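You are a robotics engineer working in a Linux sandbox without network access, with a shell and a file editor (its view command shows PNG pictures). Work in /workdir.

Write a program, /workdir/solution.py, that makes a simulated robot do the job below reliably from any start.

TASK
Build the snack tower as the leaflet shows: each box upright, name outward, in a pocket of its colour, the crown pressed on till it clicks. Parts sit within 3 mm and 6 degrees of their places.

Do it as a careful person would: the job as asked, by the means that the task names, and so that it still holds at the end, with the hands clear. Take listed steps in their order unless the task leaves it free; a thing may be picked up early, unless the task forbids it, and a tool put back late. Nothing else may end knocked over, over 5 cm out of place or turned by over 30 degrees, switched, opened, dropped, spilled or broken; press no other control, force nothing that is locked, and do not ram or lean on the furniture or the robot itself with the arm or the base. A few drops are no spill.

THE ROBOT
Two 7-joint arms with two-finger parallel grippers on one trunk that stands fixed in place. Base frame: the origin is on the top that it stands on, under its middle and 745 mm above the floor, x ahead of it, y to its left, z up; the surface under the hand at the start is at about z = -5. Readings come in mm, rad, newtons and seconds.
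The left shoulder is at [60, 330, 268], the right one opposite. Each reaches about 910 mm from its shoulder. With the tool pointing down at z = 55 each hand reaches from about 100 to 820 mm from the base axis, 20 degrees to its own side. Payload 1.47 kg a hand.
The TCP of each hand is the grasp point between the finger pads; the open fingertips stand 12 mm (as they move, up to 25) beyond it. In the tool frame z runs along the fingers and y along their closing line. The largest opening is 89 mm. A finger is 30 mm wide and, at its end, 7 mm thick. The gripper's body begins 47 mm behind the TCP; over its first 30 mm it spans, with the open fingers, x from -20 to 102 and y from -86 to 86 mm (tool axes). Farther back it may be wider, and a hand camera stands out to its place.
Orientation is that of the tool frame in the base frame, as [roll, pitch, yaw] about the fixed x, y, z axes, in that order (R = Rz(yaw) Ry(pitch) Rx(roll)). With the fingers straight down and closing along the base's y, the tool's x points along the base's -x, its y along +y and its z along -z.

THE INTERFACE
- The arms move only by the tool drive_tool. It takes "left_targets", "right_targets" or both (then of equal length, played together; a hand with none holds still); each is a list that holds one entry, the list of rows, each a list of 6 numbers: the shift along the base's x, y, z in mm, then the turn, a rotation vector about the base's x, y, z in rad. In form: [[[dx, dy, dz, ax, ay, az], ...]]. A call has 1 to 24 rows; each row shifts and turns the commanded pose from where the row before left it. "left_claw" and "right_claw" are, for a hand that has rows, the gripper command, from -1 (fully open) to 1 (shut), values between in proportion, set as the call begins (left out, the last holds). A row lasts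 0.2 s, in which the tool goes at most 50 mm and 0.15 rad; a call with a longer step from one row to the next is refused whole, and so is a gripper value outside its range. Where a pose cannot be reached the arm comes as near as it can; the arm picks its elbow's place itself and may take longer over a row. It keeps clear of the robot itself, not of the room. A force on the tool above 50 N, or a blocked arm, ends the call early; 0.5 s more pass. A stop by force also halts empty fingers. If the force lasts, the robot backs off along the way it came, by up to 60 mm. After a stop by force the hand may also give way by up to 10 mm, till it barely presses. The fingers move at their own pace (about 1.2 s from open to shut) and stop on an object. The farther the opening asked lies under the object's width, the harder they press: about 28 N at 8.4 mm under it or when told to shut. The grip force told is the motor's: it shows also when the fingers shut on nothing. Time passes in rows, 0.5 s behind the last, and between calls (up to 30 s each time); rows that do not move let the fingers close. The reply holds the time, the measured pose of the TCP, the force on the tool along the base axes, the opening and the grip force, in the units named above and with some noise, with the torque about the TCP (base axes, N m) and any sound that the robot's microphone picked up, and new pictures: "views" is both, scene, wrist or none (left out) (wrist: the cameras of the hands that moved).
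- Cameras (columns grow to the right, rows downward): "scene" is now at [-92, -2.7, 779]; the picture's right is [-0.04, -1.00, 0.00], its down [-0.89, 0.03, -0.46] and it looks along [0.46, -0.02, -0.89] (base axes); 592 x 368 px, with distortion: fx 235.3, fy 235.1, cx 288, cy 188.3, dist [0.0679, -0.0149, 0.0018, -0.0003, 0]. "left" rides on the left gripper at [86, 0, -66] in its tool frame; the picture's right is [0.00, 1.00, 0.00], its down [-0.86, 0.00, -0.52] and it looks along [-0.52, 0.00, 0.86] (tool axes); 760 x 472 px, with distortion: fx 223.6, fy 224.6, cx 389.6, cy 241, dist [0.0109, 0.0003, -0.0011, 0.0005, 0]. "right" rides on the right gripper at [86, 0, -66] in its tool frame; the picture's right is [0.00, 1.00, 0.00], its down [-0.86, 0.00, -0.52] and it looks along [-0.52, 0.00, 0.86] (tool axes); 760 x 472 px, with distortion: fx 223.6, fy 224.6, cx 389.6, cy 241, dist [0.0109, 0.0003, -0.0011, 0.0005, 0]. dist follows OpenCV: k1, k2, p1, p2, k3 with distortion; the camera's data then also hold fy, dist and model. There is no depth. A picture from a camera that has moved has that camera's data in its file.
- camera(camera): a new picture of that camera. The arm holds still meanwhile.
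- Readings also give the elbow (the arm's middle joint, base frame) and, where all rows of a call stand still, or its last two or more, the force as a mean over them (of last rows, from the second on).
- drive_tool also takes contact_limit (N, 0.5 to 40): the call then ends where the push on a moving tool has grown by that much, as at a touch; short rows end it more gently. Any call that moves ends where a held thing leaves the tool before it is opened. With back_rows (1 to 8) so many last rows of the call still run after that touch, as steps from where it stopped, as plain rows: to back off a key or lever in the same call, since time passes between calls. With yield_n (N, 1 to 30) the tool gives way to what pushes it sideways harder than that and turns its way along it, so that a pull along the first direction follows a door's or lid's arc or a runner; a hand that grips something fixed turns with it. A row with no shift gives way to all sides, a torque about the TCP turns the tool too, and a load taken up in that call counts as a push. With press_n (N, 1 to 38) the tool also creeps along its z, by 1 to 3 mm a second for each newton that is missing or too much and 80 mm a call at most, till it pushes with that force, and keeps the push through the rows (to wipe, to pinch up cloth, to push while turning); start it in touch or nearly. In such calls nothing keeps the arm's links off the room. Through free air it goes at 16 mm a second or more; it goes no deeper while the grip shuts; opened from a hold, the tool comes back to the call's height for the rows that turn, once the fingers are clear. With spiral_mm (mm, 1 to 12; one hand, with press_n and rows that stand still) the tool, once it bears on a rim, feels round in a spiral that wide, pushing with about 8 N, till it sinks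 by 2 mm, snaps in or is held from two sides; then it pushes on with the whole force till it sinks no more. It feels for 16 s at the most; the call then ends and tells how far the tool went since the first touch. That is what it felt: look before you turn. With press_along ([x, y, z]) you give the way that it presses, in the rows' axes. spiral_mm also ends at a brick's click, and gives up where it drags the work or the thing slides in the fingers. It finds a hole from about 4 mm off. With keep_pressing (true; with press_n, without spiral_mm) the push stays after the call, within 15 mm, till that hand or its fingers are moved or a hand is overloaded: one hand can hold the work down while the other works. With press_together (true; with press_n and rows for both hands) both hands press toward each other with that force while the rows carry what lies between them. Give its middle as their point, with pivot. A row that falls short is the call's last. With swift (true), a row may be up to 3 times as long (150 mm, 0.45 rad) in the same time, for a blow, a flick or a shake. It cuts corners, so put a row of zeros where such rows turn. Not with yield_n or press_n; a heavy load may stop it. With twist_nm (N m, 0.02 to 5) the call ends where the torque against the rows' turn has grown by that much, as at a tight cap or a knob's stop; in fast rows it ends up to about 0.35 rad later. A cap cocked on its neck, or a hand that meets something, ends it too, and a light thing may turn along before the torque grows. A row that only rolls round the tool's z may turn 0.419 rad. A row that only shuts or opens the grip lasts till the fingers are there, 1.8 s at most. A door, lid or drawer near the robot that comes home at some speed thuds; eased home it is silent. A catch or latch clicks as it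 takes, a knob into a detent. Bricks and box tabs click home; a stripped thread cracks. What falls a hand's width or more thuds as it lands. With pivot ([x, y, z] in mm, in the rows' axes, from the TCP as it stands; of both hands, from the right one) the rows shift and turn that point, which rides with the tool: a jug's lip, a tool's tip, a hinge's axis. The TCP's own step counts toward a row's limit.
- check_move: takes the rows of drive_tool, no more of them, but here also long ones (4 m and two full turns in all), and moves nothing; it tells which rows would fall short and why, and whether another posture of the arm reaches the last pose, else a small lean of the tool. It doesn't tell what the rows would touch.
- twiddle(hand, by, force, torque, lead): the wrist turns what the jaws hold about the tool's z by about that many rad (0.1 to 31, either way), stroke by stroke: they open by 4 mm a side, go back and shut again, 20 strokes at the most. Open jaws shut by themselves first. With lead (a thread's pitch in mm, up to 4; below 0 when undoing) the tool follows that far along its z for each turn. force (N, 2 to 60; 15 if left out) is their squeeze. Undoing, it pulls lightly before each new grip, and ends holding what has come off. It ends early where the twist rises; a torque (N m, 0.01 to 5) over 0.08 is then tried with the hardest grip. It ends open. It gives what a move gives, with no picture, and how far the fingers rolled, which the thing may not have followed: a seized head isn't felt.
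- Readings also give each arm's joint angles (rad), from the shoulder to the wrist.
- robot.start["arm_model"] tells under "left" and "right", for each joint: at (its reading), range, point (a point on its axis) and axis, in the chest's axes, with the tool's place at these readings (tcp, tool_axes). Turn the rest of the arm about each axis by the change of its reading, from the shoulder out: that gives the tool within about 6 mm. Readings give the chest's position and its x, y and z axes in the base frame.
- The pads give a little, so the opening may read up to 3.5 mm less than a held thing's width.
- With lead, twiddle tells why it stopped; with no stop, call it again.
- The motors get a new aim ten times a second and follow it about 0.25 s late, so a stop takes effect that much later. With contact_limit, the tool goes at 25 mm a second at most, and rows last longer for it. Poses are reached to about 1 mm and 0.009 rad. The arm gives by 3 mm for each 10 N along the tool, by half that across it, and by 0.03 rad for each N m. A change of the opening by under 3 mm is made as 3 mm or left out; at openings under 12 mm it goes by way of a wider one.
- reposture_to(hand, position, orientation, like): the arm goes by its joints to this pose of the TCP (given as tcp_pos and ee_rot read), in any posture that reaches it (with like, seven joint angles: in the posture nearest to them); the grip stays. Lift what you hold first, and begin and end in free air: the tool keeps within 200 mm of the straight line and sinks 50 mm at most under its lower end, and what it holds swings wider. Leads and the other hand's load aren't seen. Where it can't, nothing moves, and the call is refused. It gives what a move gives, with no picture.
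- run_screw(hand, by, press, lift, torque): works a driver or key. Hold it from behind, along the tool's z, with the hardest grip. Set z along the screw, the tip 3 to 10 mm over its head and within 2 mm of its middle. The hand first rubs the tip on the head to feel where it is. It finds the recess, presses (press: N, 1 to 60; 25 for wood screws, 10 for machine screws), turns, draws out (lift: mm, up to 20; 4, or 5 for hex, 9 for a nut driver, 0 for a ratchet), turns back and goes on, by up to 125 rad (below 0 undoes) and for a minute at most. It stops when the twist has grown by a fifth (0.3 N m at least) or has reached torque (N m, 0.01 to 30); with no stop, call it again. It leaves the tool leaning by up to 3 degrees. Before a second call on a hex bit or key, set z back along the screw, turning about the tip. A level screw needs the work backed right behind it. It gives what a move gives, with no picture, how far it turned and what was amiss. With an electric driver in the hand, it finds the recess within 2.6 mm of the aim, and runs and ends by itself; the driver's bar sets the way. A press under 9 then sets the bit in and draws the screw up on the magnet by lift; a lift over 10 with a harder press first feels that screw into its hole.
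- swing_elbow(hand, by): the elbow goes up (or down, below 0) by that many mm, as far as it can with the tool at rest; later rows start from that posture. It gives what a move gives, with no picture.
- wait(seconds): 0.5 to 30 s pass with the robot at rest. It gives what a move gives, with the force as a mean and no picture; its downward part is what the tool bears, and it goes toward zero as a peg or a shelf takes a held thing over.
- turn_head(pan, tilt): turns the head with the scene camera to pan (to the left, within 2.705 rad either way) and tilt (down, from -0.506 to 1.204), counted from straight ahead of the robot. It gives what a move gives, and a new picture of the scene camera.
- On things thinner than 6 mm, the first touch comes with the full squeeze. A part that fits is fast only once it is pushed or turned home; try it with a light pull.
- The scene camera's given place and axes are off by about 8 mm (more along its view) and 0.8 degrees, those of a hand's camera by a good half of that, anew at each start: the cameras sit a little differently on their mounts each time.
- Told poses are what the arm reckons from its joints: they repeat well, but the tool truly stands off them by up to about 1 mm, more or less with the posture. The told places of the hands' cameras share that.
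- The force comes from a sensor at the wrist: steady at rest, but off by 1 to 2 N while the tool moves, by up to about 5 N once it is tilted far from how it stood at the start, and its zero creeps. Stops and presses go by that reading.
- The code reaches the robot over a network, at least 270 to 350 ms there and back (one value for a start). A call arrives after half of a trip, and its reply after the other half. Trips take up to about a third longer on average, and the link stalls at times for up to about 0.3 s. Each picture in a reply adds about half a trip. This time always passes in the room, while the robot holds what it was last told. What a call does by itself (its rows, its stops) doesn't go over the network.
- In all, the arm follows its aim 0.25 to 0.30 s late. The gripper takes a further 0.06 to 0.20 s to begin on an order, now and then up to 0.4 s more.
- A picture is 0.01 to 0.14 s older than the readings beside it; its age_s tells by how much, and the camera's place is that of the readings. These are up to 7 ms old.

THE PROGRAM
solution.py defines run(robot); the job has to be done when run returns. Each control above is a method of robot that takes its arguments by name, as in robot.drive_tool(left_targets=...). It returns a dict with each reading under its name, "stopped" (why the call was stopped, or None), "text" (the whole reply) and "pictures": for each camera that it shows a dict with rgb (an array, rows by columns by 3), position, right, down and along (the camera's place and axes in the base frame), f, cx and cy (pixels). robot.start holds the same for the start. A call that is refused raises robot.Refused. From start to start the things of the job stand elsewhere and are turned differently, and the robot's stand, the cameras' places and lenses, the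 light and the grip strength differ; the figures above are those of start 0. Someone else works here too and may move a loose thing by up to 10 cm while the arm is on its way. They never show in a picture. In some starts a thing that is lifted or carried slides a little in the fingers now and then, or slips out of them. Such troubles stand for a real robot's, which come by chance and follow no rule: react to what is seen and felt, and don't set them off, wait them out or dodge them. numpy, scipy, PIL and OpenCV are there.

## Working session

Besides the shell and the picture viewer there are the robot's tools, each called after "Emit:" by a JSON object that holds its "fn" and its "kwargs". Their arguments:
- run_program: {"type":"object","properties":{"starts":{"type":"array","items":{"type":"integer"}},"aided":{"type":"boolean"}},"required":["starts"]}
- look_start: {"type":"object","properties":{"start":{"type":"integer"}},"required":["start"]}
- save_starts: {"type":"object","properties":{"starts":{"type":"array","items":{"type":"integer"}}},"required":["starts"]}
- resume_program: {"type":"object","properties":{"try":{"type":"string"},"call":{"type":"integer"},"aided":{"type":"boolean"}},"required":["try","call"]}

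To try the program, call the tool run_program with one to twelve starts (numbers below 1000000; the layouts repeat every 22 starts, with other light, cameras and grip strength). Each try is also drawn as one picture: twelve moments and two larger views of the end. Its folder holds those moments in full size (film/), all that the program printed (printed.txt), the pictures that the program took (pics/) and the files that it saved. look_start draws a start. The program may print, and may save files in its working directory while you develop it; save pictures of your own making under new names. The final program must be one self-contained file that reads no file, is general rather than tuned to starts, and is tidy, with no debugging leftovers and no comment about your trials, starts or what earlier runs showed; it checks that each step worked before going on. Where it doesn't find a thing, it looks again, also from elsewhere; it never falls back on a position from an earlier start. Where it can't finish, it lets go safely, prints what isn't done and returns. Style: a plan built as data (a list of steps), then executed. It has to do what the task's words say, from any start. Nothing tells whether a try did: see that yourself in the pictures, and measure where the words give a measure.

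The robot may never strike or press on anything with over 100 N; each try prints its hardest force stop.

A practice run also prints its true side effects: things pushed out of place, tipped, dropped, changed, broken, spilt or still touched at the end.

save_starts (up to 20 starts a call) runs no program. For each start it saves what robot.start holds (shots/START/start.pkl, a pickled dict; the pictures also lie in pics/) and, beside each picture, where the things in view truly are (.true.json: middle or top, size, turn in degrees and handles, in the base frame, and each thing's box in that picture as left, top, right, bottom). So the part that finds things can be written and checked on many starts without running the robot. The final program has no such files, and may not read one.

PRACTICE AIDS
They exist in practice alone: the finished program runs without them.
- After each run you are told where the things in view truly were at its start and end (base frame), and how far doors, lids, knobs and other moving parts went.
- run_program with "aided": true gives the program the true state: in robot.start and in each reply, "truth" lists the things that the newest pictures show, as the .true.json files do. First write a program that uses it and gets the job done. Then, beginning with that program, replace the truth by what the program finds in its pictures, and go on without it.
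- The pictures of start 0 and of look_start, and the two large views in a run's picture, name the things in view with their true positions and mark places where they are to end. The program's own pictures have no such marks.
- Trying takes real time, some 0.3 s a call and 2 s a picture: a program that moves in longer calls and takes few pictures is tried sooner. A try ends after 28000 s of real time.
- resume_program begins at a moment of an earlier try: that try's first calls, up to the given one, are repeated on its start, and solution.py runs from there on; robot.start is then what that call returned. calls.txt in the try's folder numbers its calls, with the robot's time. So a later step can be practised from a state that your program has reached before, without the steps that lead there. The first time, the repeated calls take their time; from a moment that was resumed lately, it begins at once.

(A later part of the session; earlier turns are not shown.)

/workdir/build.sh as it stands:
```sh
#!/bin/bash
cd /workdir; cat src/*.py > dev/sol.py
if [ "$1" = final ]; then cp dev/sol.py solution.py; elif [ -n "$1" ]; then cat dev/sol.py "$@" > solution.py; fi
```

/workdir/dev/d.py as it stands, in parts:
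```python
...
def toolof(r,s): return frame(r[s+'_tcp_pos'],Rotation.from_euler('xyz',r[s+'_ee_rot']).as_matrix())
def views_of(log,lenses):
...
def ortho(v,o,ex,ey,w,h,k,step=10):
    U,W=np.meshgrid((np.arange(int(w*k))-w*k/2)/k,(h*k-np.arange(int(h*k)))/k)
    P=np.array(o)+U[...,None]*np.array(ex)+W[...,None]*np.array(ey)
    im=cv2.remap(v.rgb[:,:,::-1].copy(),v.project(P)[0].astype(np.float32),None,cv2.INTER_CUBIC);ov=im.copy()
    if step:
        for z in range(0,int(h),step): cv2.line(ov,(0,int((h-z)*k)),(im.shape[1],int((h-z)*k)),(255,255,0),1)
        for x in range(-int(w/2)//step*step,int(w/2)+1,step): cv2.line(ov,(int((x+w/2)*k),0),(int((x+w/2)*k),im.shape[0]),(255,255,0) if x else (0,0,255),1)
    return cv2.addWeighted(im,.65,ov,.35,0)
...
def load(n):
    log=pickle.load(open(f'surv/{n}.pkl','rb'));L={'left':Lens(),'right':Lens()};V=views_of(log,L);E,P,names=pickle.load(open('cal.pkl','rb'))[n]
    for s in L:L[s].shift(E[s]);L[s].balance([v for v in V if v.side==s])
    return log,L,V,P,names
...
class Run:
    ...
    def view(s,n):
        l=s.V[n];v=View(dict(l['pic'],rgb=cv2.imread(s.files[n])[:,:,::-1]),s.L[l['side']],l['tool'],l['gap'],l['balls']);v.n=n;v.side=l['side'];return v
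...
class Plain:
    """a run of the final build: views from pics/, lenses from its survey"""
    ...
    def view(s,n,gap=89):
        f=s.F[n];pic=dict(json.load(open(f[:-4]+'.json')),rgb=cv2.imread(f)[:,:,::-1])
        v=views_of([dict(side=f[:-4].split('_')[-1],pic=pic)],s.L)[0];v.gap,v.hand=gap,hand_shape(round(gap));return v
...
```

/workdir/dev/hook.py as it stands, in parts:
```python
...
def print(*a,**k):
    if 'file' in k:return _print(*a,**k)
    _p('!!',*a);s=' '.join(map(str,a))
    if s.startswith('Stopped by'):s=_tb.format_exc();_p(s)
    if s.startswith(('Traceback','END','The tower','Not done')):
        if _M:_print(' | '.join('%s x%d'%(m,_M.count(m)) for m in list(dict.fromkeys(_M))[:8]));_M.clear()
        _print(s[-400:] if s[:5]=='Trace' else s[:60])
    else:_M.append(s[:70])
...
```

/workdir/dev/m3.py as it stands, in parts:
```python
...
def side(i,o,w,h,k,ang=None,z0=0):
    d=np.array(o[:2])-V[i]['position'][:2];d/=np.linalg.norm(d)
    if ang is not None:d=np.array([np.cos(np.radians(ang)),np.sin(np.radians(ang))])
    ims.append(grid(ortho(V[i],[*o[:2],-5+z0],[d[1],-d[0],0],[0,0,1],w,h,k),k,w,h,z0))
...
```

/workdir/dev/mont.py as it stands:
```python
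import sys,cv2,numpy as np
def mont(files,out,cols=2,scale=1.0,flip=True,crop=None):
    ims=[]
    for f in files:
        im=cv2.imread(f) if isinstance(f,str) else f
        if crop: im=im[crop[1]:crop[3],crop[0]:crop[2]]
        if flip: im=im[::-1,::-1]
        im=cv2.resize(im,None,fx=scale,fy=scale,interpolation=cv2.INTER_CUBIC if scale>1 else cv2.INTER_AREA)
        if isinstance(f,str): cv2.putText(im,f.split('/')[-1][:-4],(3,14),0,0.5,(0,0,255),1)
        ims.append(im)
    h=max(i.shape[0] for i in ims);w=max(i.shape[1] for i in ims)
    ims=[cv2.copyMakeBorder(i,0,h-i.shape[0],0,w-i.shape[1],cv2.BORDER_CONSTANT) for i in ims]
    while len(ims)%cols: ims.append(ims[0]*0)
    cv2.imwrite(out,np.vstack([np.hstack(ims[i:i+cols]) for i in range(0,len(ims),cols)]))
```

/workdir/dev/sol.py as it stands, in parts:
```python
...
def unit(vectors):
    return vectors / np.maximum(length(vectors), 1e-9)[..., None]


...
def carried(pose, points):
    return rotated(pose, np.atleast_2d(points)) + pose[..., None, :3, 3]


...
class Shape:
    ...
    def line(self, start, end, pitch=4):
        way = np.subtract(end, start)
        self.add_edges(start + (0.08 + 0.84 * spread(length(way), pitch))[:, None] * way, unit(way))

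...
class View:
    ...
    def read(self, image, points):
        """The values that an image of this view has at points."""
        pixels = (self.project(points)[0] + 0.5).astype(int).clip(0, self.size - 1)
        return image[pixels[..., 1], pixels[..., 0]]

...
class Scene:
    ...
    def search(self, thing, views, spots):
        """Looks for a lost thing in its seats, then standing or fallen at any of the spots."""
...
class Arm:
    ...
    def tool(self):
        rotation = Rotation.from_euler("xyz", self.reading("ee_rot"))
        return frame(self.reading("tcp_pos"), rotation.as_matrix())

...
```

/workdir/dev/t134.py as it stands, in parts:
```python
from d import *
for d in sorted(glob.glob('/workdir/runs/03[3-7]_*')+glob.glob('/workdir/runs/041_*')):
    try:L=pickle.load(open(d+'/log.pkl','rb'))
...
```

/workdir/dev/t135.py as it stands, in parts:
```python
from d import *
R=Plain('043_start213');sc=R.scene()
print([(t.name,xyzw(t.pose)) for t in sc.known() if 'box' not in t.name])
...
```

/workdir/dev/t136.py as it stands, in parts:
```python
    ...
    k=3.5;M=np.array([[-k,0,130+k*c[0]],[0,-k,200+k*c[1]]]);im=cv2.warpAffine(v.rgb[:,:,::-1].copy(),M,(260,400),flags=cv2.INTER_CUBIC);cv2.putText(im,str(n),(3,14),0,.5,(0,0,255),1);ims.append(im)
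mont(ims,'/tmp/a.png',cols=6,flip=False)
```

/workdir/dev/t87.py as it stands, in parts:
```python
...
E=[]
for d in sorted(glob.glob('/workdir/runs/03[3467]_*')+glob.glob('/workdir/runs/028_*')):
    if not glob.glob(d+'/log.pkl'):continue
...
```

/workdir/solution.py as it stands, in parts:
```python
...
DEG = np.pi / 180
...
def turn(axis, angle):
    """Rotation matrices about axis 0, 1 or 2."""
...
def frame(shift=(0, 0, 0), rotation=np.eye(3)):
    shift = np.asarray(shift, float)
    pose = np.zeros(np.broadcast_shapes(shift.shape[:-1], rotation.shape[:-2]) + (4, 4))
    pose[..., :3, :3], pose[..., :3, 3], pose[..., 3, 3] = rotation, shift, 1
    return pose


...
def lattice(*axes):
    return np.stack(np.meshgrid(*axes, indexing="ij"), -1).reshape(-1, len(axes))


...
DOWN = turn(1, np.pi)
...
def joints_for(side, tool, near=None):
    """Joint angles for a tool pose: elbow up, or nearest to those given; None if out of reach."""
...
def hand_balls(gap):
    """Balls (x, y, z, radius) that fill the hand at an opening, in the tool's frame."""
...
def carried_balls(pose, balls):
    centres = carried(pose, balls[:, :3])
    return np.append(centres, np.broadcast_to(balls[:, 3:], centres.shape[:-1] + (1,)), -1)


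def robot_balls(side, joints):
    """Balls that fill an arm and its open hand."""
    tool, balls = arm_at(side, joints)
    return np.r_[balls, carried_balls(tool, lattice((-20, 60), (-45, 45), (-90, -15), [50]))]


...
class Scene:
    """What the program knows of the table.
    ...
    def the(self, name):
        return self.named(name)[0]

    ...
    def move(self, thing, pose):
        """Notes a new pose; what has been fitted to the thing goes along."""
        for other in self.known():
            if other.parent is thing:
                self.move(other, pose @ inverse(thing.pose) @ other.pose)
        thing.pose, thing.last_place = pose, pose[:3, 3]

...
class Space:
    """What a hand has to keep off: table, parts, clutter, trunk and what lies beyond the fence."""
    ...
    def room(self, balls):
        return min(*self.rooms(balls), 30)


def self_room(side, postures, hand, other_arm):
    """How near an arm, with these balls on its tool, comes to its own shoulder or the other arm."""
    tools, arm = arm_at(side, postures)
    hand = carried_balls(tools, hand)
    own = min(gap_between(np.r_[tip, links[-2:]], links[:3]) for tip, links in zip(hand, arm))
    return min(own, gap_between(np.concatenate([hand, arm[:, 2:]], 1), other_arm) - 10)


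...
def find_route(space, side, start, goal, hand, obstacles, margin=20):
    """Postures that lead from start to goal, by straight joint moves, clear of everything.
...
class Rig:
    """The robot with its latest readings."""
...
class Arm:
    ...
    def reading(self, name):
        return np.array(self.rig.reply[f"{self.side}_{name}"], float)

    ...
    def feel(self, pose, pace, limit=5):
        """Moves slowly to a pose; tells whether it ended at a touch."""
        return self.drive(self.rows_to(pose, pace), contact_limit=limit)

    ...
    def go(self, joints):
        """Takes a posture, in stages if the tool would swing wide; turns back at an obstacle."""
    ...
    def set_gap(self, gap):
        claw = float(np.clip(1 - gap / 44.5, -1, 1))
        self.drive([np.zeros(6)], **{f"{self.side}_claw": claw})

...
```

```bash
cd /workdir; for d in runs/03[3-7]_start* runs/041_start*; do awk '/STEP.*fit topper/{f=1} /STEP.*centre topper/{f=0} f && /feel \(1.2, 3\)|feel \(2, 4\)/{gsub(/[][]/," ");printf "%s%s ",substr($4,1,1),$7}' $d/trace.txt | cut -c1-90; echo -n "|"; done | tr -d '\n'; echo; grep -A12 "STEP.*fit topper" runs/037_start114/trace.txt | cut -c1-170
```

```text
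F0.5 T3.3 |F-0.7 T2.7 |F1.4 F3.5 |T3.7 F-0.6 T2.5 |F0.2 T3.1 |F0.7 T4.3 |T3.3 F-0.1 T1.6 |F0.6 T2.6 |F-0.2 T6.1 |F-0.5 T5.5 |F-0.9 T3.1 |F0.2 T3. |F-1.1 T3.6 |F1.2 T3.4 ||F-0.5 T3.5 |F0.6 T4.2 |F0.6 T4.1 |F0.6 T2.4 |T3.9 T4. F-0. T3.3 |F-0.4 T3. |F-0.6 T2.1 |F-0.8 T3.1 |F0.3 T3.3 |T4.6 T4.3 F0.2 T3.6 |T4.2 F0. T3.9 |T1.7 T1.1 F1.6 T17.4 T3.6 T4.5 T4.8 T2.8 F0. T1.4 ||F0.5 T3.6 |T4.8 F-0.8 T13.9 F0.2 T13.5 F-0.3 T13.1 F-0.1 T14.8 T2.2 T2. T2.5 T2.8 T2.2 T1.3 T2.8 T2.2|F0.2 T3. |T4.8 T4.7 T4.7 T4.5 F0.2 T3.9 ||T5.8 T5. T4.7 T4.5 T4.7 T4.6 T4.7 T4.3 T4.7 T4.5 T4.6 T4.1 F0.5 T3.9 ||F-0.4 T3.9 |F0.4 T16.4 F0.5 T16.5 F0.7 T16.7 F0.7 T16.6 F0.6 T16.6 F0.3 T16.3 F0.7 T16.7 F-0.1 T15.8 F|T0.9 F0.8 T16.8 F-0.2 T7.5 |F0.1 T3.3 |F-0.3 T4.3 |T4.7 F0.3 T3.6 |F0.8 F2.8 |F1.1 F2.7 |F1. T4.1 |F-0.6 T3. |F-1. T4.3 |F0.4 F2.6 |F1. T3.1 |F0.4 T3.7 |F0.1 T2.4 |F-0.5 T3.3 |F-0.3 T3.2 |F-0.3 T2.9 |F-1.7 T3.4 |F-1.5 T4.7 |F0.4 T3.5 |F-0. T3. |F-1.2 T3. |F0.1 T3.6 |T6. T5.6 T5.8 T6.2 T6. T5.6 T6. T5.5 T6. T4.8 F0. T13.3 F-0.1 T13.5 F0.3 T14.4 F-0.2 T13.3|F0.9 T4.6 |T5.1 T6.5 T6.2 T6.7 T6.7 T6.9 T6.6 T7.1 T7. T5.4 T6.5 T7.6 T7.4 T7. T6.9 F1. T3.5 |T3.9 T5.3 T6. T5.4 T5.6 T6.1 T5.1 T5.8 T4.9 T5.6 T5.3 T5.4 T4.8 T5.8 T5.8 F1.2 T3.3 |F-1.1 T3.7 ||F0.7 T3.8 |F-0.5 T2.2 |F-0.3 T5.9 |F0.9 T17. T0.8 F1.2 T17.1 F1.1 T17.2 T1.5 F0.8 T16.8 F1.2 T17.3 F0.7 T16.7 F1.2 T17.3 F1.1|F1.1 T3.5 |F-1.4 T3.7 |
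STEP call 556 t1248 fit topper
MOVE call 556 t1248 topper right 0 c1 w5 g0 lean 2/0 [335.8 -89.5   8.9] [ 303.3 -349.4  175.6]
   track topper [144] OK m1.58 q0.81 s1.10 w85 n39 [ 0.  -0.2  0.   0.3  0.  -0. ]
   track topper [145] OK m1.65 q0.67 s1.25 w133 n39 [-0.  -0.  -0.   0.1  0.  -0. ]
   feel (5,) False [-0.6 -0.4  0.4  0.2  0.1 -0.1] [ 0.3  0.2 -0.1]
   held gap 5.1 F 26.1 [0.7 0.  0.6 0.  0.  0. ]
   track topper [146] OK m1.83 q0.89 s1.30 w126 n43 [-1.7 -0.1 -0.3  0.1 -1.   0.1]
   track crown [146] OK m1.36 q0.47 s1.08 w696 n55 [-0.7 -0.  -0.5 -0.   0.  -0. ] off [ 0.7 -0.2  0.9 -0.  -0.   0. ]
   feel (5,) False [ 1.   0.5  0.3 -0.   0.2  0. ] [ 0.3  0.3 -0.1]
   track topper [147] OK m1.40 q0.31 s1.22 w126 n43 [ 0.  -0.   0.3  0.  -0.1  0. ]
   track crown [147] OK m1.73 q1.06 s1.09 w964 n48 [ 0.4 -0.1  0.   0.   0.   0. ] off [ 0.3 -0.3  0.9 -0.  -0.   0. ]
   feel (1.2, 3) False [ 1.3  0.2  0.1 -0.3 -0.2 -0. ] [ 0.3  0.1 -0.3]
   feel (2, 4) True [ 1.6  0.3  2.4  0.   0.  -0.1] [0.8 0.2 0.3]
```

```bash
cd /workdir; for d in runs/03[3-7]_start* runs/041_start*; do s=$(awk '/STEP.*fit topper/{f=1} /STEP.*centre topper/{f=0} f&&/MISS|DROP/{printf "MISS "} f && /feel \(1.2, 3\)|feel \(2, 4\)/{gsub(/[][]/," ");printf "%s%.0f ",substr($4,1,1),$7}' $d/trace.txt); [ ${#s} -gt 9 ] && echo "${d#runs/} ${s:0:150}"; done; echo CROWN; for d in runs/03[3-7]_start*; do s=$(awk '/STEP.*fit crown/{f=1} /STEP.*press/{f=0} f&&/MISS|DROP/{printf "MISS "} f && /feel \(1.2, 3\)|feel \(2, 4\)/{gsub(/[][]/," ");printf "%s%.0f ",substr($4,1,1),$7}' $d/trace.txt); [ ${#s} -gt 9 ] && echo "${d#runs/} ${s:0:150}"; done
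```

```text
033_start69 T4 F-1 T2 
033_start72 T3 F-0 T2 
034_start84 T4 T4 F-0 T3 
035_start100 MISS T5 T4 F0 T4 
035_start88 MISS T4 F0 T4 
035_start89 MISS T2 T1 F2 T17 T4 T4 T5 T3 F0 T1 
035_start91 MISS F0 T4 
035_start92 MISS T5 F-1 T14 F0 T14 F-0 T13 F-0 T15 T2 T2 T2 T3 T2 T1 T3 T2 T2 F-0 T3 T4 T4 T4 T4 T4 T4 T4 T4 T4 T4 T3 T4 T4 T4 F2 T7 T4 F0 T4 
035_start93 MISS F0 T3 
035_start94 MISS T5 T5 T5 T4 F0 T4 
035_start97 MISS T6 T5 T5 T4 T5 T5 T5 T4 T5 T4 T5 T4 F0 T4 
035_start99 MISS F-0 T4 
036_start101 F0 T16 F0 T16 F1 T17 F1 T17 F1 T17 F0 T16 F1 T17 F-0 T16 F0 T16 F0 T16 F1 T17 F0 T16 F-0 F-0 
036_start102 T1 F1 T17 F-0 T8 
041_start125 MISS T6 T6 T6 T6 T6 T6 T6 T6 T6 T5 F0 T13 F-0 T14 F0 T14 F-0 T13 F-1 F-1 T4 
041_start127 MISS T5 T6 T6 T7 T7 T7 T7 T7 T7 T5 T6 T8 T7 T7 T7 F1 T4 
041_start128 MISS T4 T5 T6 T5 T6 T6 T5 T6 T5 T6 T5 T5 T5 T6 T6 F1 T3 
041_start139 MISS F1 T17 T1 F1 T17 F1 T17 T2 F1 T17 F1 T17 F1 T17 F1 T17 F1 T17 F1 T17 F1 T17 T2 T0 T22 F1 T4 
CROWN
033_start68 T5 T5 T5 F0 T6 
033_start75 T4 T4 T4 F0 T6 
033_start77 T5 T4 T4 F0 T5 
034_start95 T4 T4 T4 T4 T4 T4 F-0 T6 
035_start100 MISS F-0 T6 
035_start88 MISS F1 T8 
035_start89 MISS T5 T5 T5 T5 T5 T5 T5 T4 F1 T6 
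035_start90 MISS T5 T5 T5 F0 T6 
035_start91 MISS T6 T6 T6 T6 T6 T6 T6 T6 T6 T6 T6 T6 T6 T6 F-1 F0 T6 
035_start92 MISS F-0 T7 
035_start93 MISS T5 T5 T5 F0 T6 
035_start94 MISS F-0 T6 
035_start97 MISS F-1 T6 
035_start99 MISS F0 T5 
036_start79 T4 T5 T5 T5 T4 F0 T6 
037_start118 T4 T4 T4 F0 T5 
037_start120 T4 T4 T4 T4 T4 F0 T6 
037_start121 T5 T5 T5 F1 T7 
037_start123 T5 T5 T5 F-0 T6 
037_start124 T5 F-0 T6 
```

```bash
cd /workdir; grep -A75 "STEP.*fit topper" runs/036_start101/trace.txt | cut -c1-150 | sed -n '1,22p;52,76p'; grep -A24 "STEP.*fit topper" runs/036_start102/trace.txt | cut -c1-150
```

```text
STEP call 521 t1106 fit topper
MOVE call 521 t1106 topper left 0 c0 w5 g0 lean 3/0 [536.5  53.7   2.8] [339.4 -80.8 169.9]
   track topper [135] OK m1.78 q0.78 s1.31 w93 n39 [ 0.1 -1.2 -0.  -0.2 -0.2  0.1]
   track topper [136] OK m1.77 q0.93 s1.21 w140 n39 [-0.1  0.5 -0.  -0.3  0.4 -0.1]
   feel (5,) False [-0.4  0.3 -0.5 -0.2  0.   0.3] [-0.1  0.7 -0.2]
   held gap 5.2 F 26.4 [-0.1  0.  -0.4  0.   0.   0. ]
   track topper [137] OK m1.85 q1.06 s1.22 w142 n42 [-0.2 -0.3 -1.9  0.2  0.6  0.1]
   track crown [137] OK m1.80 q1.05 s1.17 w742 n55 [ 0.2  0.6 -0.1  0.   0.   0. ] off [ 0.2  0.2  0.9  0.  -0.  -0.1]
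   feel (5,) False [-0.9  0.8 -0.9  0.1 -0.1 -0.2] [ 0.1  0.3 -0.1]
   track topper [138] OK m1.49 q0.44 s1.22 w136 n42 [-0.1  0.3  0.1 -0.3 -0.3  0. ]
   track crown [138] OK m1.79 q1.08 s1.15 w967 n45 [ 0.2 -0.2  0.3 -0.   0.  -0. ] off [ 0.   0.1  0.7  0.  -0.  -0.1]
   feel (1.2, 3) False [-0.7  0.6  0.4 -0.1 -0.  -0.2] [0.  0.2 1.4]
   feel (2, 4) True [-0.6  0.5 16.4 -0.1  0.1 -0.2] [0.  0.2 0.7]
   track topper [139] OK m1.43 q0.41 s1.19 w141 n42 [ 0.  -0.2 -0.2  0.2 -0.   0.1]
   track crown [139] OK m1.79 q1.07 s1.15 w1011 n45 [-0.1 -0.2  0.   0.   0.   0. ] off [ 0.1 -0.1  0.7  0.  -0.  -0.1]
   feel (1.2, 3) False [-0.4  0.6  0.5  0.1  0.1  0. ] [0.1 0.3 0.5]
   feel (2, 4) True [-0.4  0.5 16.5  0.1  0.1  0. ] [0.  0.5 0.2]
   track topper [140] OK m1.44 q0.41 s1.20 w132 n42 [ 0.2  0.2 -0.1 -0.2  0.1  0. ]
   track crown [140] OK m1.80 q1.08 s1.15 w967 n45 [-0.   0.2  0.1 -0.   0.  -0. ] off [ 0.1  0.1  0.6  0.  -0.  -0.1]
   feel (1.2, 3) False [-0.4  0.7  0.7  0.3 -0.  -0. ] [0.4 0.3 0.3]
   feel (2, 4) True [-0.3  0.5 16.7  0.3 -0.  -0. ] [0.1 0.7 0.6]
   track topper [141] OK m1.47 q0.40 s1.23 w132 n42 [-0.   0.1  0.  -0.1 -0.1  0. ]
   feel (1.2, 3) False [-1.   0.2  0.9 -0.  -0.2 -0.1] [0.1 0.4 0.9]
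   feel (2, 4) True [-0.9  0.2 16.8 -0.  -0.2 -0.1] [-0.3  0.4  0.4]
   track topper [149] OK m1.45 q0.27 s1.29 w118 n43 [ 0.2  0.1  0.3 -0.1  0.1 -0. ]
   track crown [149] OK m1.80 q1.08 s1.15 w1010 n46 [ 0.1  0.1  0.1 -0.  -0.  -0. ] off [ 0.3  0.2  0.6  0.  -0.  -0.1]
   feel (1.2, 3) False [-0.8  0.3  0.4  0.2 -0.1 -0. ] [0.1 0.3 0.1]
   feel (2, 4) True [-0.7  0.5 16.4 -0.1 -0.  -0. ] [0.5 0.7 0.2]
   track topper [150] OK m1.47 q0.32 s1.28 w132 n43 [ 0.  -0.   0.1  0.   0.   0. ]
   track crown [150] OK m1.81 q1.07 s1.17 w964 n48 [-0.1 -0.  -0.1  0.   0.   0. ] off [ 0.4  0.2  0.7  0.  -0.  -0.1]
   feel (1.2, 3) False [-1.1  0.5 -0.4 -0.1  0.  -0. ] [ 0.2  0.5 -0.3]
   feel (2, 4) False [-0.5  0.5 -0.4  0.3  0.3 -0. ] [0.6 0.2 0.1]
   track crown [151] OK m1.71 q1.05 s1.09 w656 n42 [-0.1  0.  -0.3  0.   0.   0. ] off [ 0.5  0.2  0.9  0.  -0.  -0.1]
STEP call 600 t1232 centre topper
   track base [152, 153, 154] OK m1.18 q0.58 s0.84 w8422 n1417 [ 0.5 -0.1 -0.6  0.  -0.  -0. ]
   track topper [152, 153, 154] OK m1.63 q0.85 s1.12 w1296 n188 [-0.3  0.5  1.6 -1.3  2.1 -0.2] off [ 0.5 -0.4 -1.6  1.8 -1.7  0.2]
STEP call 609 t1256 inspect crown
   track base [155, 156, 157] OK m1.24 q0.68 s0.83 w9500 n1405 [-0.3 -0.2  0.4 -0.   0.  -0. ]
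   track tier [155, 156, 157] OK m1.41 q0.89 s0.88 w12958 n1785 [-0.6  1.2 -0.2 -0.3 -0.1 -0.7] off [ 0.9  0.6 -0.8  0.1 -0.2  0.8]
   track crown [155, 156, 157] OK m1.67 q1.13 s0.99 w4126 n372 [ 0.  -0.3  0.1 -0.  -0.4  0.8] off [-0.2 -0.1  0.9 -0.2 -0.6 -0.2]
   track topper [155, 156, 157] OK m1.74 q1.00 s1.14 w1579 n220 [ 0.4 -0.4  1.  -2.4  0.3  0.1] off [-0.5  0.  -1.   1.9 -1.6 -0.1]
!! The tower is built.
!! END real 1403 cpu 99 sim 1280 calls 617 pics 158
STEP call 573 t1173 fit topper
MOVE call 573 t1173 topper right 0 c0 w5 g0 lean 3/0 [406.9 -53.7   3.7] [ 299.5 -273.3  170.6]
   track topper [153] OK m1.62 q0.72 s1.19 w91 n38 [ 0.1 -0.1  0.   0.2 -0.3  0.1]
   track topper [154] OK m1.36 q0.44 s1.09 w132 n37 [-0.  -0.9 -0.   0.8  0.1 -0. ]
   feel (5,) False [-0.5  0.4 -0.5 -0.1  0.2 -0. ] [ 0.  -0.8  1.4]
   held gap 5.2 F 26.2 [-0.2  0.  -0.4  0.   0.   0. ]
   track topper [155] OK m1.86 q1.02 s1.25 w156 n42 [-0.   0.4 -1.8 -0.3  0.7 -0.1]
   track crown [155] OK m1.71 q1.06 s1.08 w773 n55 [ 0.4  0.1 -0.1  0.   0.   0. ] off [ 0.   0.   1.  -0.   0.  -0.4]
   feel (5,) False [-0.3 -0.4 -0.6  0.1  0.1  0.2] [-0.3 -1.1  0.8]
   track topper [156] OK m1.56 q0.58 s1.21 w156 n42 [ 0.3  0.1 -0.1 -0.1  0.2 -0. ]
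   track crown [156] OK m1.61 q1.07 s0.97 w987 n46 [0.2 0.1 0.  0.  0.  0. ] off [-0.2  0.1  1.  -0.   0.  -0.4]
   feel (1.2, 3) True [ 0.2 -0.1  0.9 -0.1 -0.2  0.2] [-0.5 -1.   1.4]
   track topper [157] OK m1.58 q0.58 s1.23 w161 n42 [ 0.2  0.2  0.2 -0.1  0.1 -0.1]
   track crown [157] OK m1.62 q1.07 s0.98 w964 n46 [ 0.1  0.3 -0.   0.   0.   0. ] off [-0.3  0.3  1.  -0.   0.  -0.4]
   feel (1.2, 3) False [ 0.2 -0.5  0.8  0.1 -0.  -0.1] [-0.4 -0.9  1.9]
   feel (2, 4) True [ 0.2 -0.5 16.8  0.1 -0.   0. ] [-0.6 -0.7  1.8]
   track topper [158] OK m1.41 q0.32 s1.22 w179 n42 [ 5.6 -0.5 -2.1  0.4  5.5 -0. ]
   track crown [158] OK m1.59 q1.07 s0.95 w967 n37 [ 0.  -0.3  0.1  0.   0.   0. ] off [-0.4  0.1  0.9 -0.   0.  -0.4]
   feel (1.2, 3) False [-0.1 -0.4 -0.2 -0.1  0.3  0.4] [-0.5 -1.3  1.5]
   feel (2, 4) True [-0.3 -0.3  7.5 -0.1  0.3 -0.1] [-0.6 -1.5  1.4]
   track crown [159] OK m1.53 q0.94 s0.96 w692 n33 [-0.1 -0.1 -0.3 -0.  -0.  -0. ] off [-0.3  0.   1.3 -0.   0.  -0.4]
STEP call 601 t1223 centre topper
   track base [160, 161, 162] OK m1.18 q0.62 s0.80 w8648 n1386 [-0.1 -0.  -0.  -0.   0.  -0. ]
   track topper [160, 161, 162] OK m1.63 q0.96 s1.05 w1489 n252 [0.4 0.1 0.9 2.2 1.2 1. ] off [ 0.4  0.1 -0.9  2.5  0.  -1. ]
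STEP call 608 t1239 inspect crown
```

```bash
cd /workdir/dev; export OMP_NUM_THREADS=1; cat > t137.py <<'EOF'
from d import *
ims=[];ims2=[]
def crop(v,txt,out):
    im=ortho(v,carried(v.tool,np.array([0,0,100.])),v.tool[:3,1],-v.tool[:3,2],26,150,5,0)
    im=(255*(im/255.)**.6).astype(np.uint8)
    for z in range(-40,100,10):cv2.line(im,(0,(z+50)*5),(14 if z else 30,(z+50)*5),(0,255,255),1)
    cv2.putText(im,txt,(3,14),0,.5,(0,0,255),1);out.append(im)
R=Plain('043_start213');crop(R.view(587,5),'213',ims);crop(R.view(662,5),'213b',ims)
for name in ('036_start101','036_start102','041_start139','041_start125','036_start103','037_start113','037_start114','037_start123','037_start124','034_start81'):
    R=Run(name);N=[n for n in range(len(R.V)) if R.V[n]['state']['done']==15 and R.V[n]['by']=='sight'];crop(R.view(N[0]),name[9:],ims)
    st=R.V[N[0]]['state'];print(name,R.V[N[0]]['side'],st['arms'][R.V[N[0]]['side']]['held'][:3,3],R.V[N[1]]['state']['arms'][R.V[N[0]]['side']]['held'][:3,3],R.L[R.V[N[0]]['side']].error[:3])
mont(ims,'/tmp/a.png',cols=12,flip=False)
EOF
python t137.py
```

```text
036_start101 left [-0.11  0.6  82.78] [-0.28  0.28 80.89] [ 2.73  0.48 -0.14]
036_start102 right [-0.21  0.6  82.8 ] [-0.25  1.03 80.99] [ 1.03 -1.46  5.38]
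041_start139 right [-0.4   0.6  83.32] [-1.41  0.59 82.88] [ 0.7  -1.25  4.88]
041_start125 right [ 0.78  0.6  83.03] [ 0.53  0.3  80.31] [-0.51  0.43  4.73]
036_start103 right [-0.25  0.6  83.45] [-0.83  0.12 82.38] [-1.32 -1.37 -4.01]
037_start113 left [-0.33  0.6  83.32] [-1.72  0.46 83.5 ] [-1.47 -2.99 -0.  ]
037_start114 right [ 0.7   0.6  83.85] [-1.02  0.46 83.54] [ 4.95  2.02 -8.77]
037_start123 left [ 0.29  0.6  82.98] [-1.16  0.54 82.75] [-1.53  2.41  9.12]
037_start124 right [ 0.36  0.6  83.39] [-0.45  0.45 83.97] [2.34 0.84 4.46]
034_start81 right [ 0.46  0.6  83.22] [-1.03  1.27 83.58] [-2.83 -2.9  -1.48]
```

View /tmp/a.png

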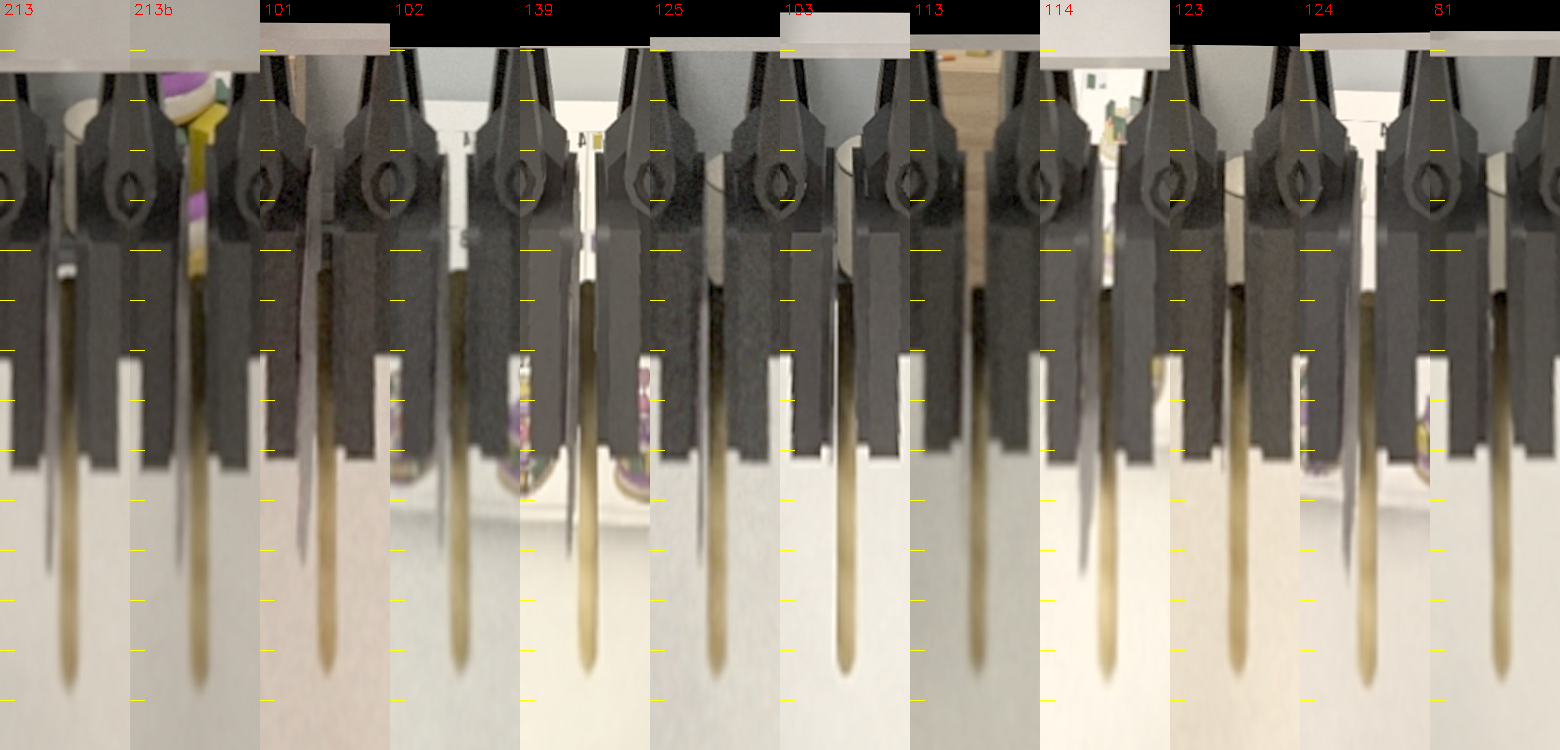

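```bash
cd /workdir/dev; export OMP_NUM_THREADS=1; cat > t138.py <<'EOF'
from d import *
import re
ims=[]
def crop(v,txt,out):
    im=ortho(v,carried(v.tool,np.array([0,0,100.])),v.tool[:3,1],-v.tool[:3,2],10,110,5,0)
    im=(255*(im/255.)**.55).astype(np.uint8)
    for z in (7.5,86):cv2.line(im,(0,int((z+10)*5)),(8,int((z+10)*5)),(0,255,255),1)
    cv2.putText(im,txt[0],(3,14),0,.45,(0,0,255),1);cv2.putText(im,txt[1],(1,540),0,.4,(0,0,255),1);out.append(im)
for d in sorted(glob.glob('/workdir/runs/03[3467]_*')+glob.glob('/workdir/runs/041_*')):
    name=d.split('/')[-1]
    try:R=Run(name)
    except Exception:continue
    N=[n for n in range(len(R.V)) if R.V[n]['state']['done']==15 and R.V[n]['by']=='sight']
    if not N:continue
    t=open(d+'/trace.txt').read();t=t[t.index('fit topper'):];m=re.search(r'feel \(2, 4\) (\w)\w+ \[([^]]*)\]',t);z=float(m.group(2).split()[2])
    h=R.V[N[1]]['state']['arms'][R.V[N[0]]['side']]['held'][2,3]
    crop(R.view(N[0]),(name[9:]+('s' if 'slipped' in open(d+'/trace.txt').read() else ''),'%.1f'%(h+z-(4 if z<10 else 20.4))),ims)
mont(ims,'/tmp/a.png',cols=30,flip=False)
EOF
python t138.py
```

```text
(no output)
```

View /tmp/a.png

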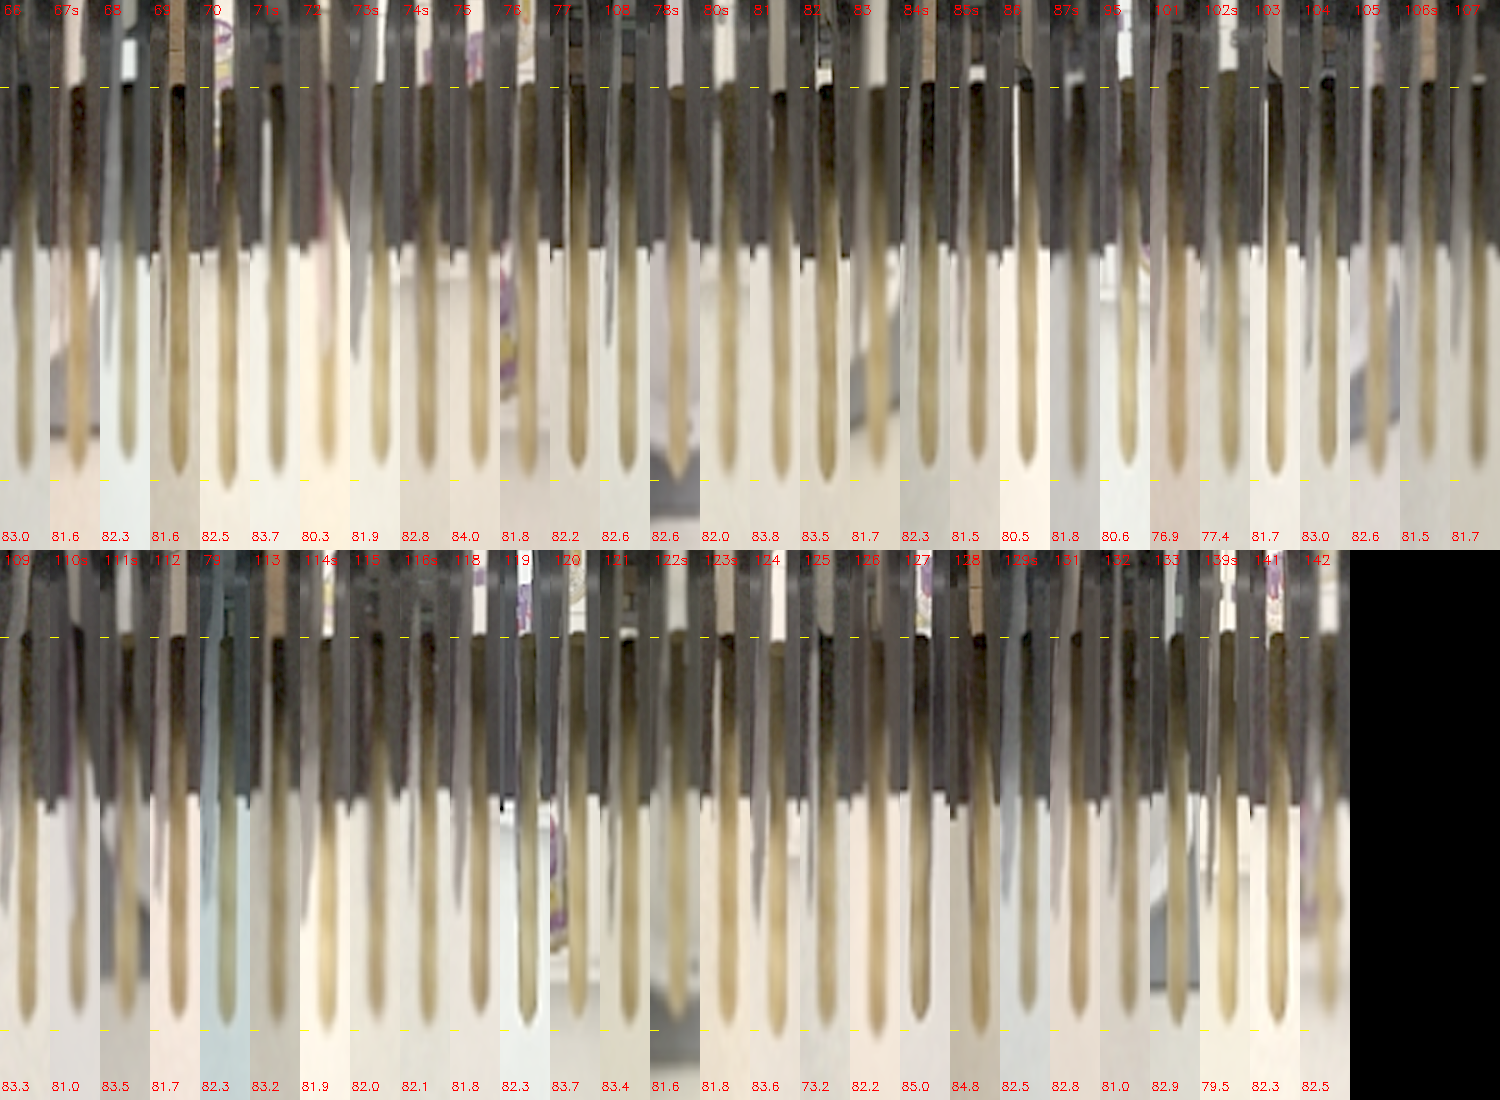

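```bash
cd /workdir; export OMP_NUM_THREADS=1; cat > dev/side.py <<'EOF'


def run(robot):
    import pickle
    rig=Rig(robot);a,o=rig.arms['right'],rig.arms['left'];log=[]
    def look(x,tag):
        v=x.look();log.append(dict(side=x.side,pic=rig.reply['pictures'][x.side],reply={k:w for k,w in rig.reply.items() if k!='pictures'},tag=tag))
    look(a,'own');sc=Scene();sc.clutter=cKDTree(lattice(np.arange(150,900,30),np.arange(-900,900,30),[60]));sc.table=-4
    sc.move(sc.the('base'),frame((329,-87,-4)))
    for t in sc.things:sc.move(t,frame((329,-87,80)))
    tip=carried(a.tool,83*Z)[0] if carried(a.tool,83*Z).ndim>1 else carried(a.tool,83*Z)
    print(a.tool.round(2),tip)
    done=0
    for sign in (1,-1):
      for dist,tilt,swing in product((150,180,210),(45,35,55),(0,20,-20,35,-35)):
        h=a.tool[:3,1]*sign;heading=np.arctan2(h[1],h[0])+swing*DEG
        eye=tip+15*Z+dist*turn(2,heading)@turn(1,80*DEG)@Z
        tool=frame(eye,turn(2,heading)@turn(1,(tilt-30)*DEG)@turn(2,np.pi)@DOWN)@frame((-86,0,66))
        q=joints_for('left',tool);other=robot_balls('right',a.joints)
        if q is None or self_room('left',q[None],hand_balls(89),other)<5 or Space(sc).room(carried_balls(tool,hand_balls(89)))<8:continue
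        r=find_route(Space(sc),'left',o.joints,q,hand_balls(89),other)
        if r is None:continue
        for p in r:o.go(p)
        o.set_gap(89);look(o,'side');done=1;print(sign,dist,tilt,swing);break
      if done:break
    t0=a.tool
    for k in range(7):
        s=a.feel(frame(-2*(k+1)*Z)@t0,1.2,3);look(o,'down%d'%k);print(k,s,(a.tool-t0)[:3,3].round(1),a.reading('ft_force'))
        if s:break
    look(a,'own')
    pickle.dump(log,open('log.pkl','wb'))
EOF
./build.sh dev/side.py; tail -5 solution.py
```

```text
    for k in range(7):
        s=a.feel(frame(-2*(k+1)*Z)@t0,1.2,3);look(o,'down%d'%k);print(k,s,(a.tool-t0)[:3,3].round(1),a.reading('ft_force'))
        if s:break
    look(a,'own')
    pickle.dump(log,open('log.pkl','wb'))
```

Emit:
{"fn": "resume_program", "kwargs": {"try": "043_start213", "call": 536, "aided": true}}

```text
start 213: the program ran to its end; ended at 1185 s after 16 calls; force stops 0; side effects: tw topper is still touched; picture: runs/044_start213/film.png
truly, at the start (base frame, mm): tower base middle [329.0, -87.0, 11.0], turned -78.0 degrees; tower drum middle [498.0, 59.0, 44.0], turned -72.0 degrees; upper tier middle [520.0, -247.0, 37.0], turned -84.0 degrees; wafer snack box middle [401.0, -221.0, 34.0], turned 163.0 degrees; cracker snack box middle [426.0, 288.0, 34.0], turned 119.0 degrees; wafer snack box middle [309.0, 87.0, 34.0], turned 122.0 degrees; cracker snack box middle [267.0, 181.0, 34.0], turned 68.0 degrees; wafer snack box middle [522.0, -20.0, 34.0], turned 7.0 degrees; cracker snack box middle [76.0, 182.0, 34.0], turned -15.0 degrees; wafer snack box middle [474.0, -95.0, 34.0], turned -171.0 degrees; cracker snack box middle [545.0, -94.0, 34.0], turned 54.0 degrees; coconut snack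 box middle [315.0, 224.0, 27.0], turned -62.0 degrees; coconut snack box middle [129.0, 40.0, 27.0], turned 135.0 degrees; coconut snack box middle [388.0, 152.0, 27.0], turned -134.0 degrees; coconut snack box middle [397.0, 66.0, 27.0], turned 157.0 degrees; large ribbon hoop middle [230.0, -329.0, 15.0], turned 94.0 degrees
truly, at the end (base frame, mm): tower base middle [329.0, -87.0, 11.0], turned -78.0 degrees; tower drum middle [329.0, -86.0, 58.0], turned 12.0 degrees; upper tier middle [329.0, -86.0, 130.0], turned 11.0 degrees; wafer snack box middle [342.0, -153.0, 48.0], turned 11.0 degrees; wafer snack box middle [396.0, -73.0, 48.0], turned 101.0 degrees; cracker snack box middle [291.0, -144.0, 48.0], turned -34.0 degrees; wafer snack box middle [262.0, -101.0, 48.0], turned -78.0 degrees; cracker snack box middle [366.0, -29.0, 48.0], turned 147.0 degrees; wafer snack box middle [315.0, -21.0, 48.0], turned -168.0 degrees; cracker snack box middle [272.0, -50.0, 48.0], turned -124.0 degrees; coconut snack box middle [323.0, -51.0, 125.0], turned -169.0 degrees; coconut snack box middle [336.0, -122.0, 125.0], turned 11.0 degrees; coconut snack box middle [366.0, -79.0, 125.0], turned 101.0 degrees; coconut snack box middle [293.0, -94.0, 125.0], turned -79.0 degrees; large ribbon hoop middle [323.0, -88.0, 45.0], turned -78.0 degrees; small ribbon hoop middle [325.0, -87.0, 123.0], turned -79.0 degrees
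[[-2.000e-01  9.800e-01  0.000e+00  3.294e+02]
 [ 9.800e-01  2.000e-01 -2.000e-02 -8.530e+01]
 [-2.000e-02  0.000e+00 -1.000e+00  2.800e+02]
 [ 0.000e+00  0.000e+00  0.000e+00  1.000e+00]] [329.71100257 -86.59194813 197.01063835]
0 False [-0.2  0.  -1.9] [-0.4 -0.9 -0.5]
1 False [-0.1  0.1 -3.8] [-0.7 -0.9 -0.2]
2 False [-0.2  0.2 -6.1] [-0.4 -0.9 -0.4]
3 False [-0.1  0.  -8.4] [-0.6 -0.9 -0.4]
4 False [ -0.1   0.1 -10.2] [-0.4 -0.9 -0.3]
5 False [ -0.1   0.1 -12.1] [-0.3 -0.7  0.4]
6 True [  0.    0.2 -12.1] [-0.4 -0.8 -0.1]
```

```bash
cd /workdir/dev; export OMP_NUM_THREADS=1; cat > t139.py <<'EOF'
from d import *
L=pickle.load(open('../runs/044_start213/log.pkl','rb'));r=L[0]['reply'];T=toolof(r,'right');tip=T[:3,3]+83*T[:3,2]
other=robot_balls('right',np.array(r['right_joint angles']));q0=np.array(r['left_joint angles'])
sc=Scene();sc.clutter=cKDTree(lattice(np.arange(150,900,30),np.arange(-900,900,30),[60]));sc.table=-4
for t in sc.things:sc.move(t,frame((329,-87,80)))
n=0
for hd,dist,el,tilt,roll in product((170,155,140,30,45),(170,200,240),(85,70),(0,15,30,45),(0,90,-90,180)):
    heading=hd*DEG;eye=tip+15*Z+dist*turn(2,heading)@turn(1,el*DEG)@Z
    tool=frame(eye,turn(2,heading)@turn(1,tilt*DEG)@turn(2,np.pi+roll*DEG)@DOWN)@frame((-86,0,66))
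    if unit(tip-eye)@(tool[:3,:3]@(-.52,0,.86))<.8:continue
    q=joints_for('left',tool)
    if q is None:continue
    a,b=self_room('left',q[None],hand_balls(89),other),Space(sc).room(carried_balls(tool,hand_balls(89)))
    if a>0 and b>8:
        print(hd,dist,el,tilt,roll,round(a),round(b),q.round(3).tolist());n+=1
        if n>8:break
EOF
python t139.py
```

```text
170 170 70 45 -90 4 30 [-0.159, -0.938, 1.505, 2.232, 0.297, 0.706, 2.65]
170 200 70 45 -90 21 30 [-0.08, -0.985, 1.461, 2.224, 0.33, 0.787, 2.65]
170 240 85 30 0 9 30 [1.012, -0.292, 0.408, 2.446, -0.513, 0.853, -1.582]
170 240 85 45 0 6 30 [0.376, -0.677, 1.068, 2.509, -0.233, 0.724, -1.741]
155 170 70 45 -90 6 30 [0.174, -0.713, 1.275, 2.522, 0.004, 0.427, 2.65]
155 200 70 45 90 1 30 [0.934, -0.969, 0.326, 3.004, -0.5, 0.537, -0.439]
155 200 70 45 -90 25 30 [0.301, -0.767, 1.213, 2.539, 0.043, 0.508, 2.65]
155 240 85 45 0 4 30 [0.629, -0.779, 0.772, 2.763, -0.205, 0.485, -2.046]
140 170 70 45 90 0 30 [0.725, -0.797, 0.18, 3.065, -0.181, 0.093, -1.192]
```

```bash
cd /workdir; python - <<'EOF'
s=open('dev/side.py').read()
a=s.index("    done=0\n");b=s.index("    t0=a.tool")
s=s[:a]+'''    q=np.array([-0.08, -0.985, 1.461, 2.224, 0.33, 0.787, 2.65])
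    for p in find_route(Space(sc),'left',o.joints,q,hand_balls(89),robot_balls('right',a.joints)):o.go(p)
    o.set_gap(89);look(o,'side')
'''+s[b:]
open('dev/side.py','w').write(s.replace("    print(a.tool.round(2),tip)\n",""))
EOF
./build.sh dev/side.py
```

```text
(no output)
```

Emit:
{"fn": "resume_program", "kwargs": {"try": "043_start213", "call": 536}}

```text
start 213: the program crashed; ended at 1166 s after 1 calls; force stops 0; side effects: tw topper is still touched; picture: runs/045_start213/film.png
truly, at the start (base frame, mm): tower base middle [329.0, -87.0, 11.0], turned -78.0 degrees; tower drum middle [498.0, 59.0, 44.0], turned -72.0 degrees; upper tier middle [520.0, -247.0, 37.0], turned -84.0 degrees; wafer snack box middle [401.0, -221.0, 34.0], turned 163.0 degrees; cracker snack box middle [426.0, 288.0, 34.0], turned 119.0 degrees; wafer snack box middle [309.0, 87.0, 34.0], turned 122.0 degrees; cracker snack box middle [267.0, 181.0, 34.0], turned 68.0 degrees; wafer snack box middle [522.0, -20.0, 34.0], turned 7.0 degrees; cracker snack box middle [76.0, 182.0, 34.0], turned -15.0 degrees; wafer snack box middle [474.0, -95.0, 34.0], turned -171.0 degrees; cracker snack box middle [545.0, -94.0, 34.0], turned 54.0 degrees; coconut snack box middle [315.0, 224.0, 27.0], turned -62.0 degrees; coconut snack box middle [129.0, 40.0, 27.0], turned 135.0 degrees; coconut snack box middle [388.0, 152.0, 27.0], turned -134.0 degrees; coconut snack box middle [397.0, 66.0, 27.0], turned 157.0 degrees; large ribbon hoop middle [230.0, -329.0, 15.0], turned 94.0 degrees
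truly, at the end (base frame, mm): tower base middle [329.0, -87.0, 11.0], turned -78.0 degrees; tower drum middle [329.0, -86.0, 58.0], turned 12.0 degrees; upper tier middle [329.0, -86.0, 130.0], turned 11.0 degrees; wafer snack box middle [342.0, -153.0, 48.0], turned 11.0 degrees; wafer snack box middle [396.0, -73.0, 48.0], turned 101.0 degrees; cracker snack box middle [291.0, -144.0, 48.0], turned -34.0 degrees; wafer snack box middle [262.0, -101.0, 48.0], turned -78.0 degrees; cracker snack box middle [366.0, -29.0, 48.0], turned 147.0 degrees; wafer snack box middle [315.0, -21.0, 48.0], turned -168.0 degrees; cracker snack box middle [272.0, -50.0, 48.0], turned -124.0 degrees; coconut snack box middle [323.0, -51.0, 125.0], turned -169.0 degrees; coconut snack box middle [336.0, -122.0, 125.0], turned 11.0 degrees; coconut snack box middle [366.0, -79.0, 125.0], turned 101.0 degrees; coconut snack box middle [293.0, -94.0, 125.0], turned -79.0 degrees; large ribbon hoop middle [323.0, -88.0, 45.0], turned -78.0 degrees; small ribbon hoop middle [325.0, -87.0, 123.0], turned -79.0 degrees
Traceback (most recent call last):
  File "solution.py", line 2494, in run
    for p in find_route(Space(sc),'left',o.joints,q,hand_balls(89),robot_balls('right',a.joints)):o.go(p)
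             ~~~~~~~~~~^^^^^^^^^^^^^^^^^^^^^^^^^^^^^^^^^^^^^^^^^^^^^^^^^^^^^^^^^^^^^^^^^^^^^^^^^^
TypeError: 'NoneType' object is not iterable
```

```bash
cd /workdir/dev; export OMP_NUM_THREADS=1; cat > t140.py <<'EOF'
from d import *
R=Plain('043_start213');L=pickle.load(open('../runs/045_start213/log.pkl','rb'));V=views_of(L,R.L);ims=[]
for k in (1,4,6,7,8):
    T=toolof(L[k]['reply'],'right')
    im=ortho(V[k],carried(T,np.array([0,0,120.])),T[:3,0],-T[:3,2],64,140,5,10);cv2.putText(im,L[k]['tag'],(3,14),0,.5,(0,0,255),1);ims.append(im)
mont(ims,'/tmp/a.png',cols=5,flip=False)
EOF
python t140.py
```

```text
Traceback (most recent call last):
  File "/workdir/dev/t140.py", line 2, in <module>
    R=Plain('043_start213');L=pickle.load(open('../runs/045_start213/log.pkl','rb'));V=views_of(L,R.L);ims=[]
                                          ~~~~^^^^^^^^^^^^^^^^^^^^^^^^^^^^^^^^^^^^^
FileNotFoundError: [Errno 2] No such file or directory: '../runs/045_start213/log.pkl'
```

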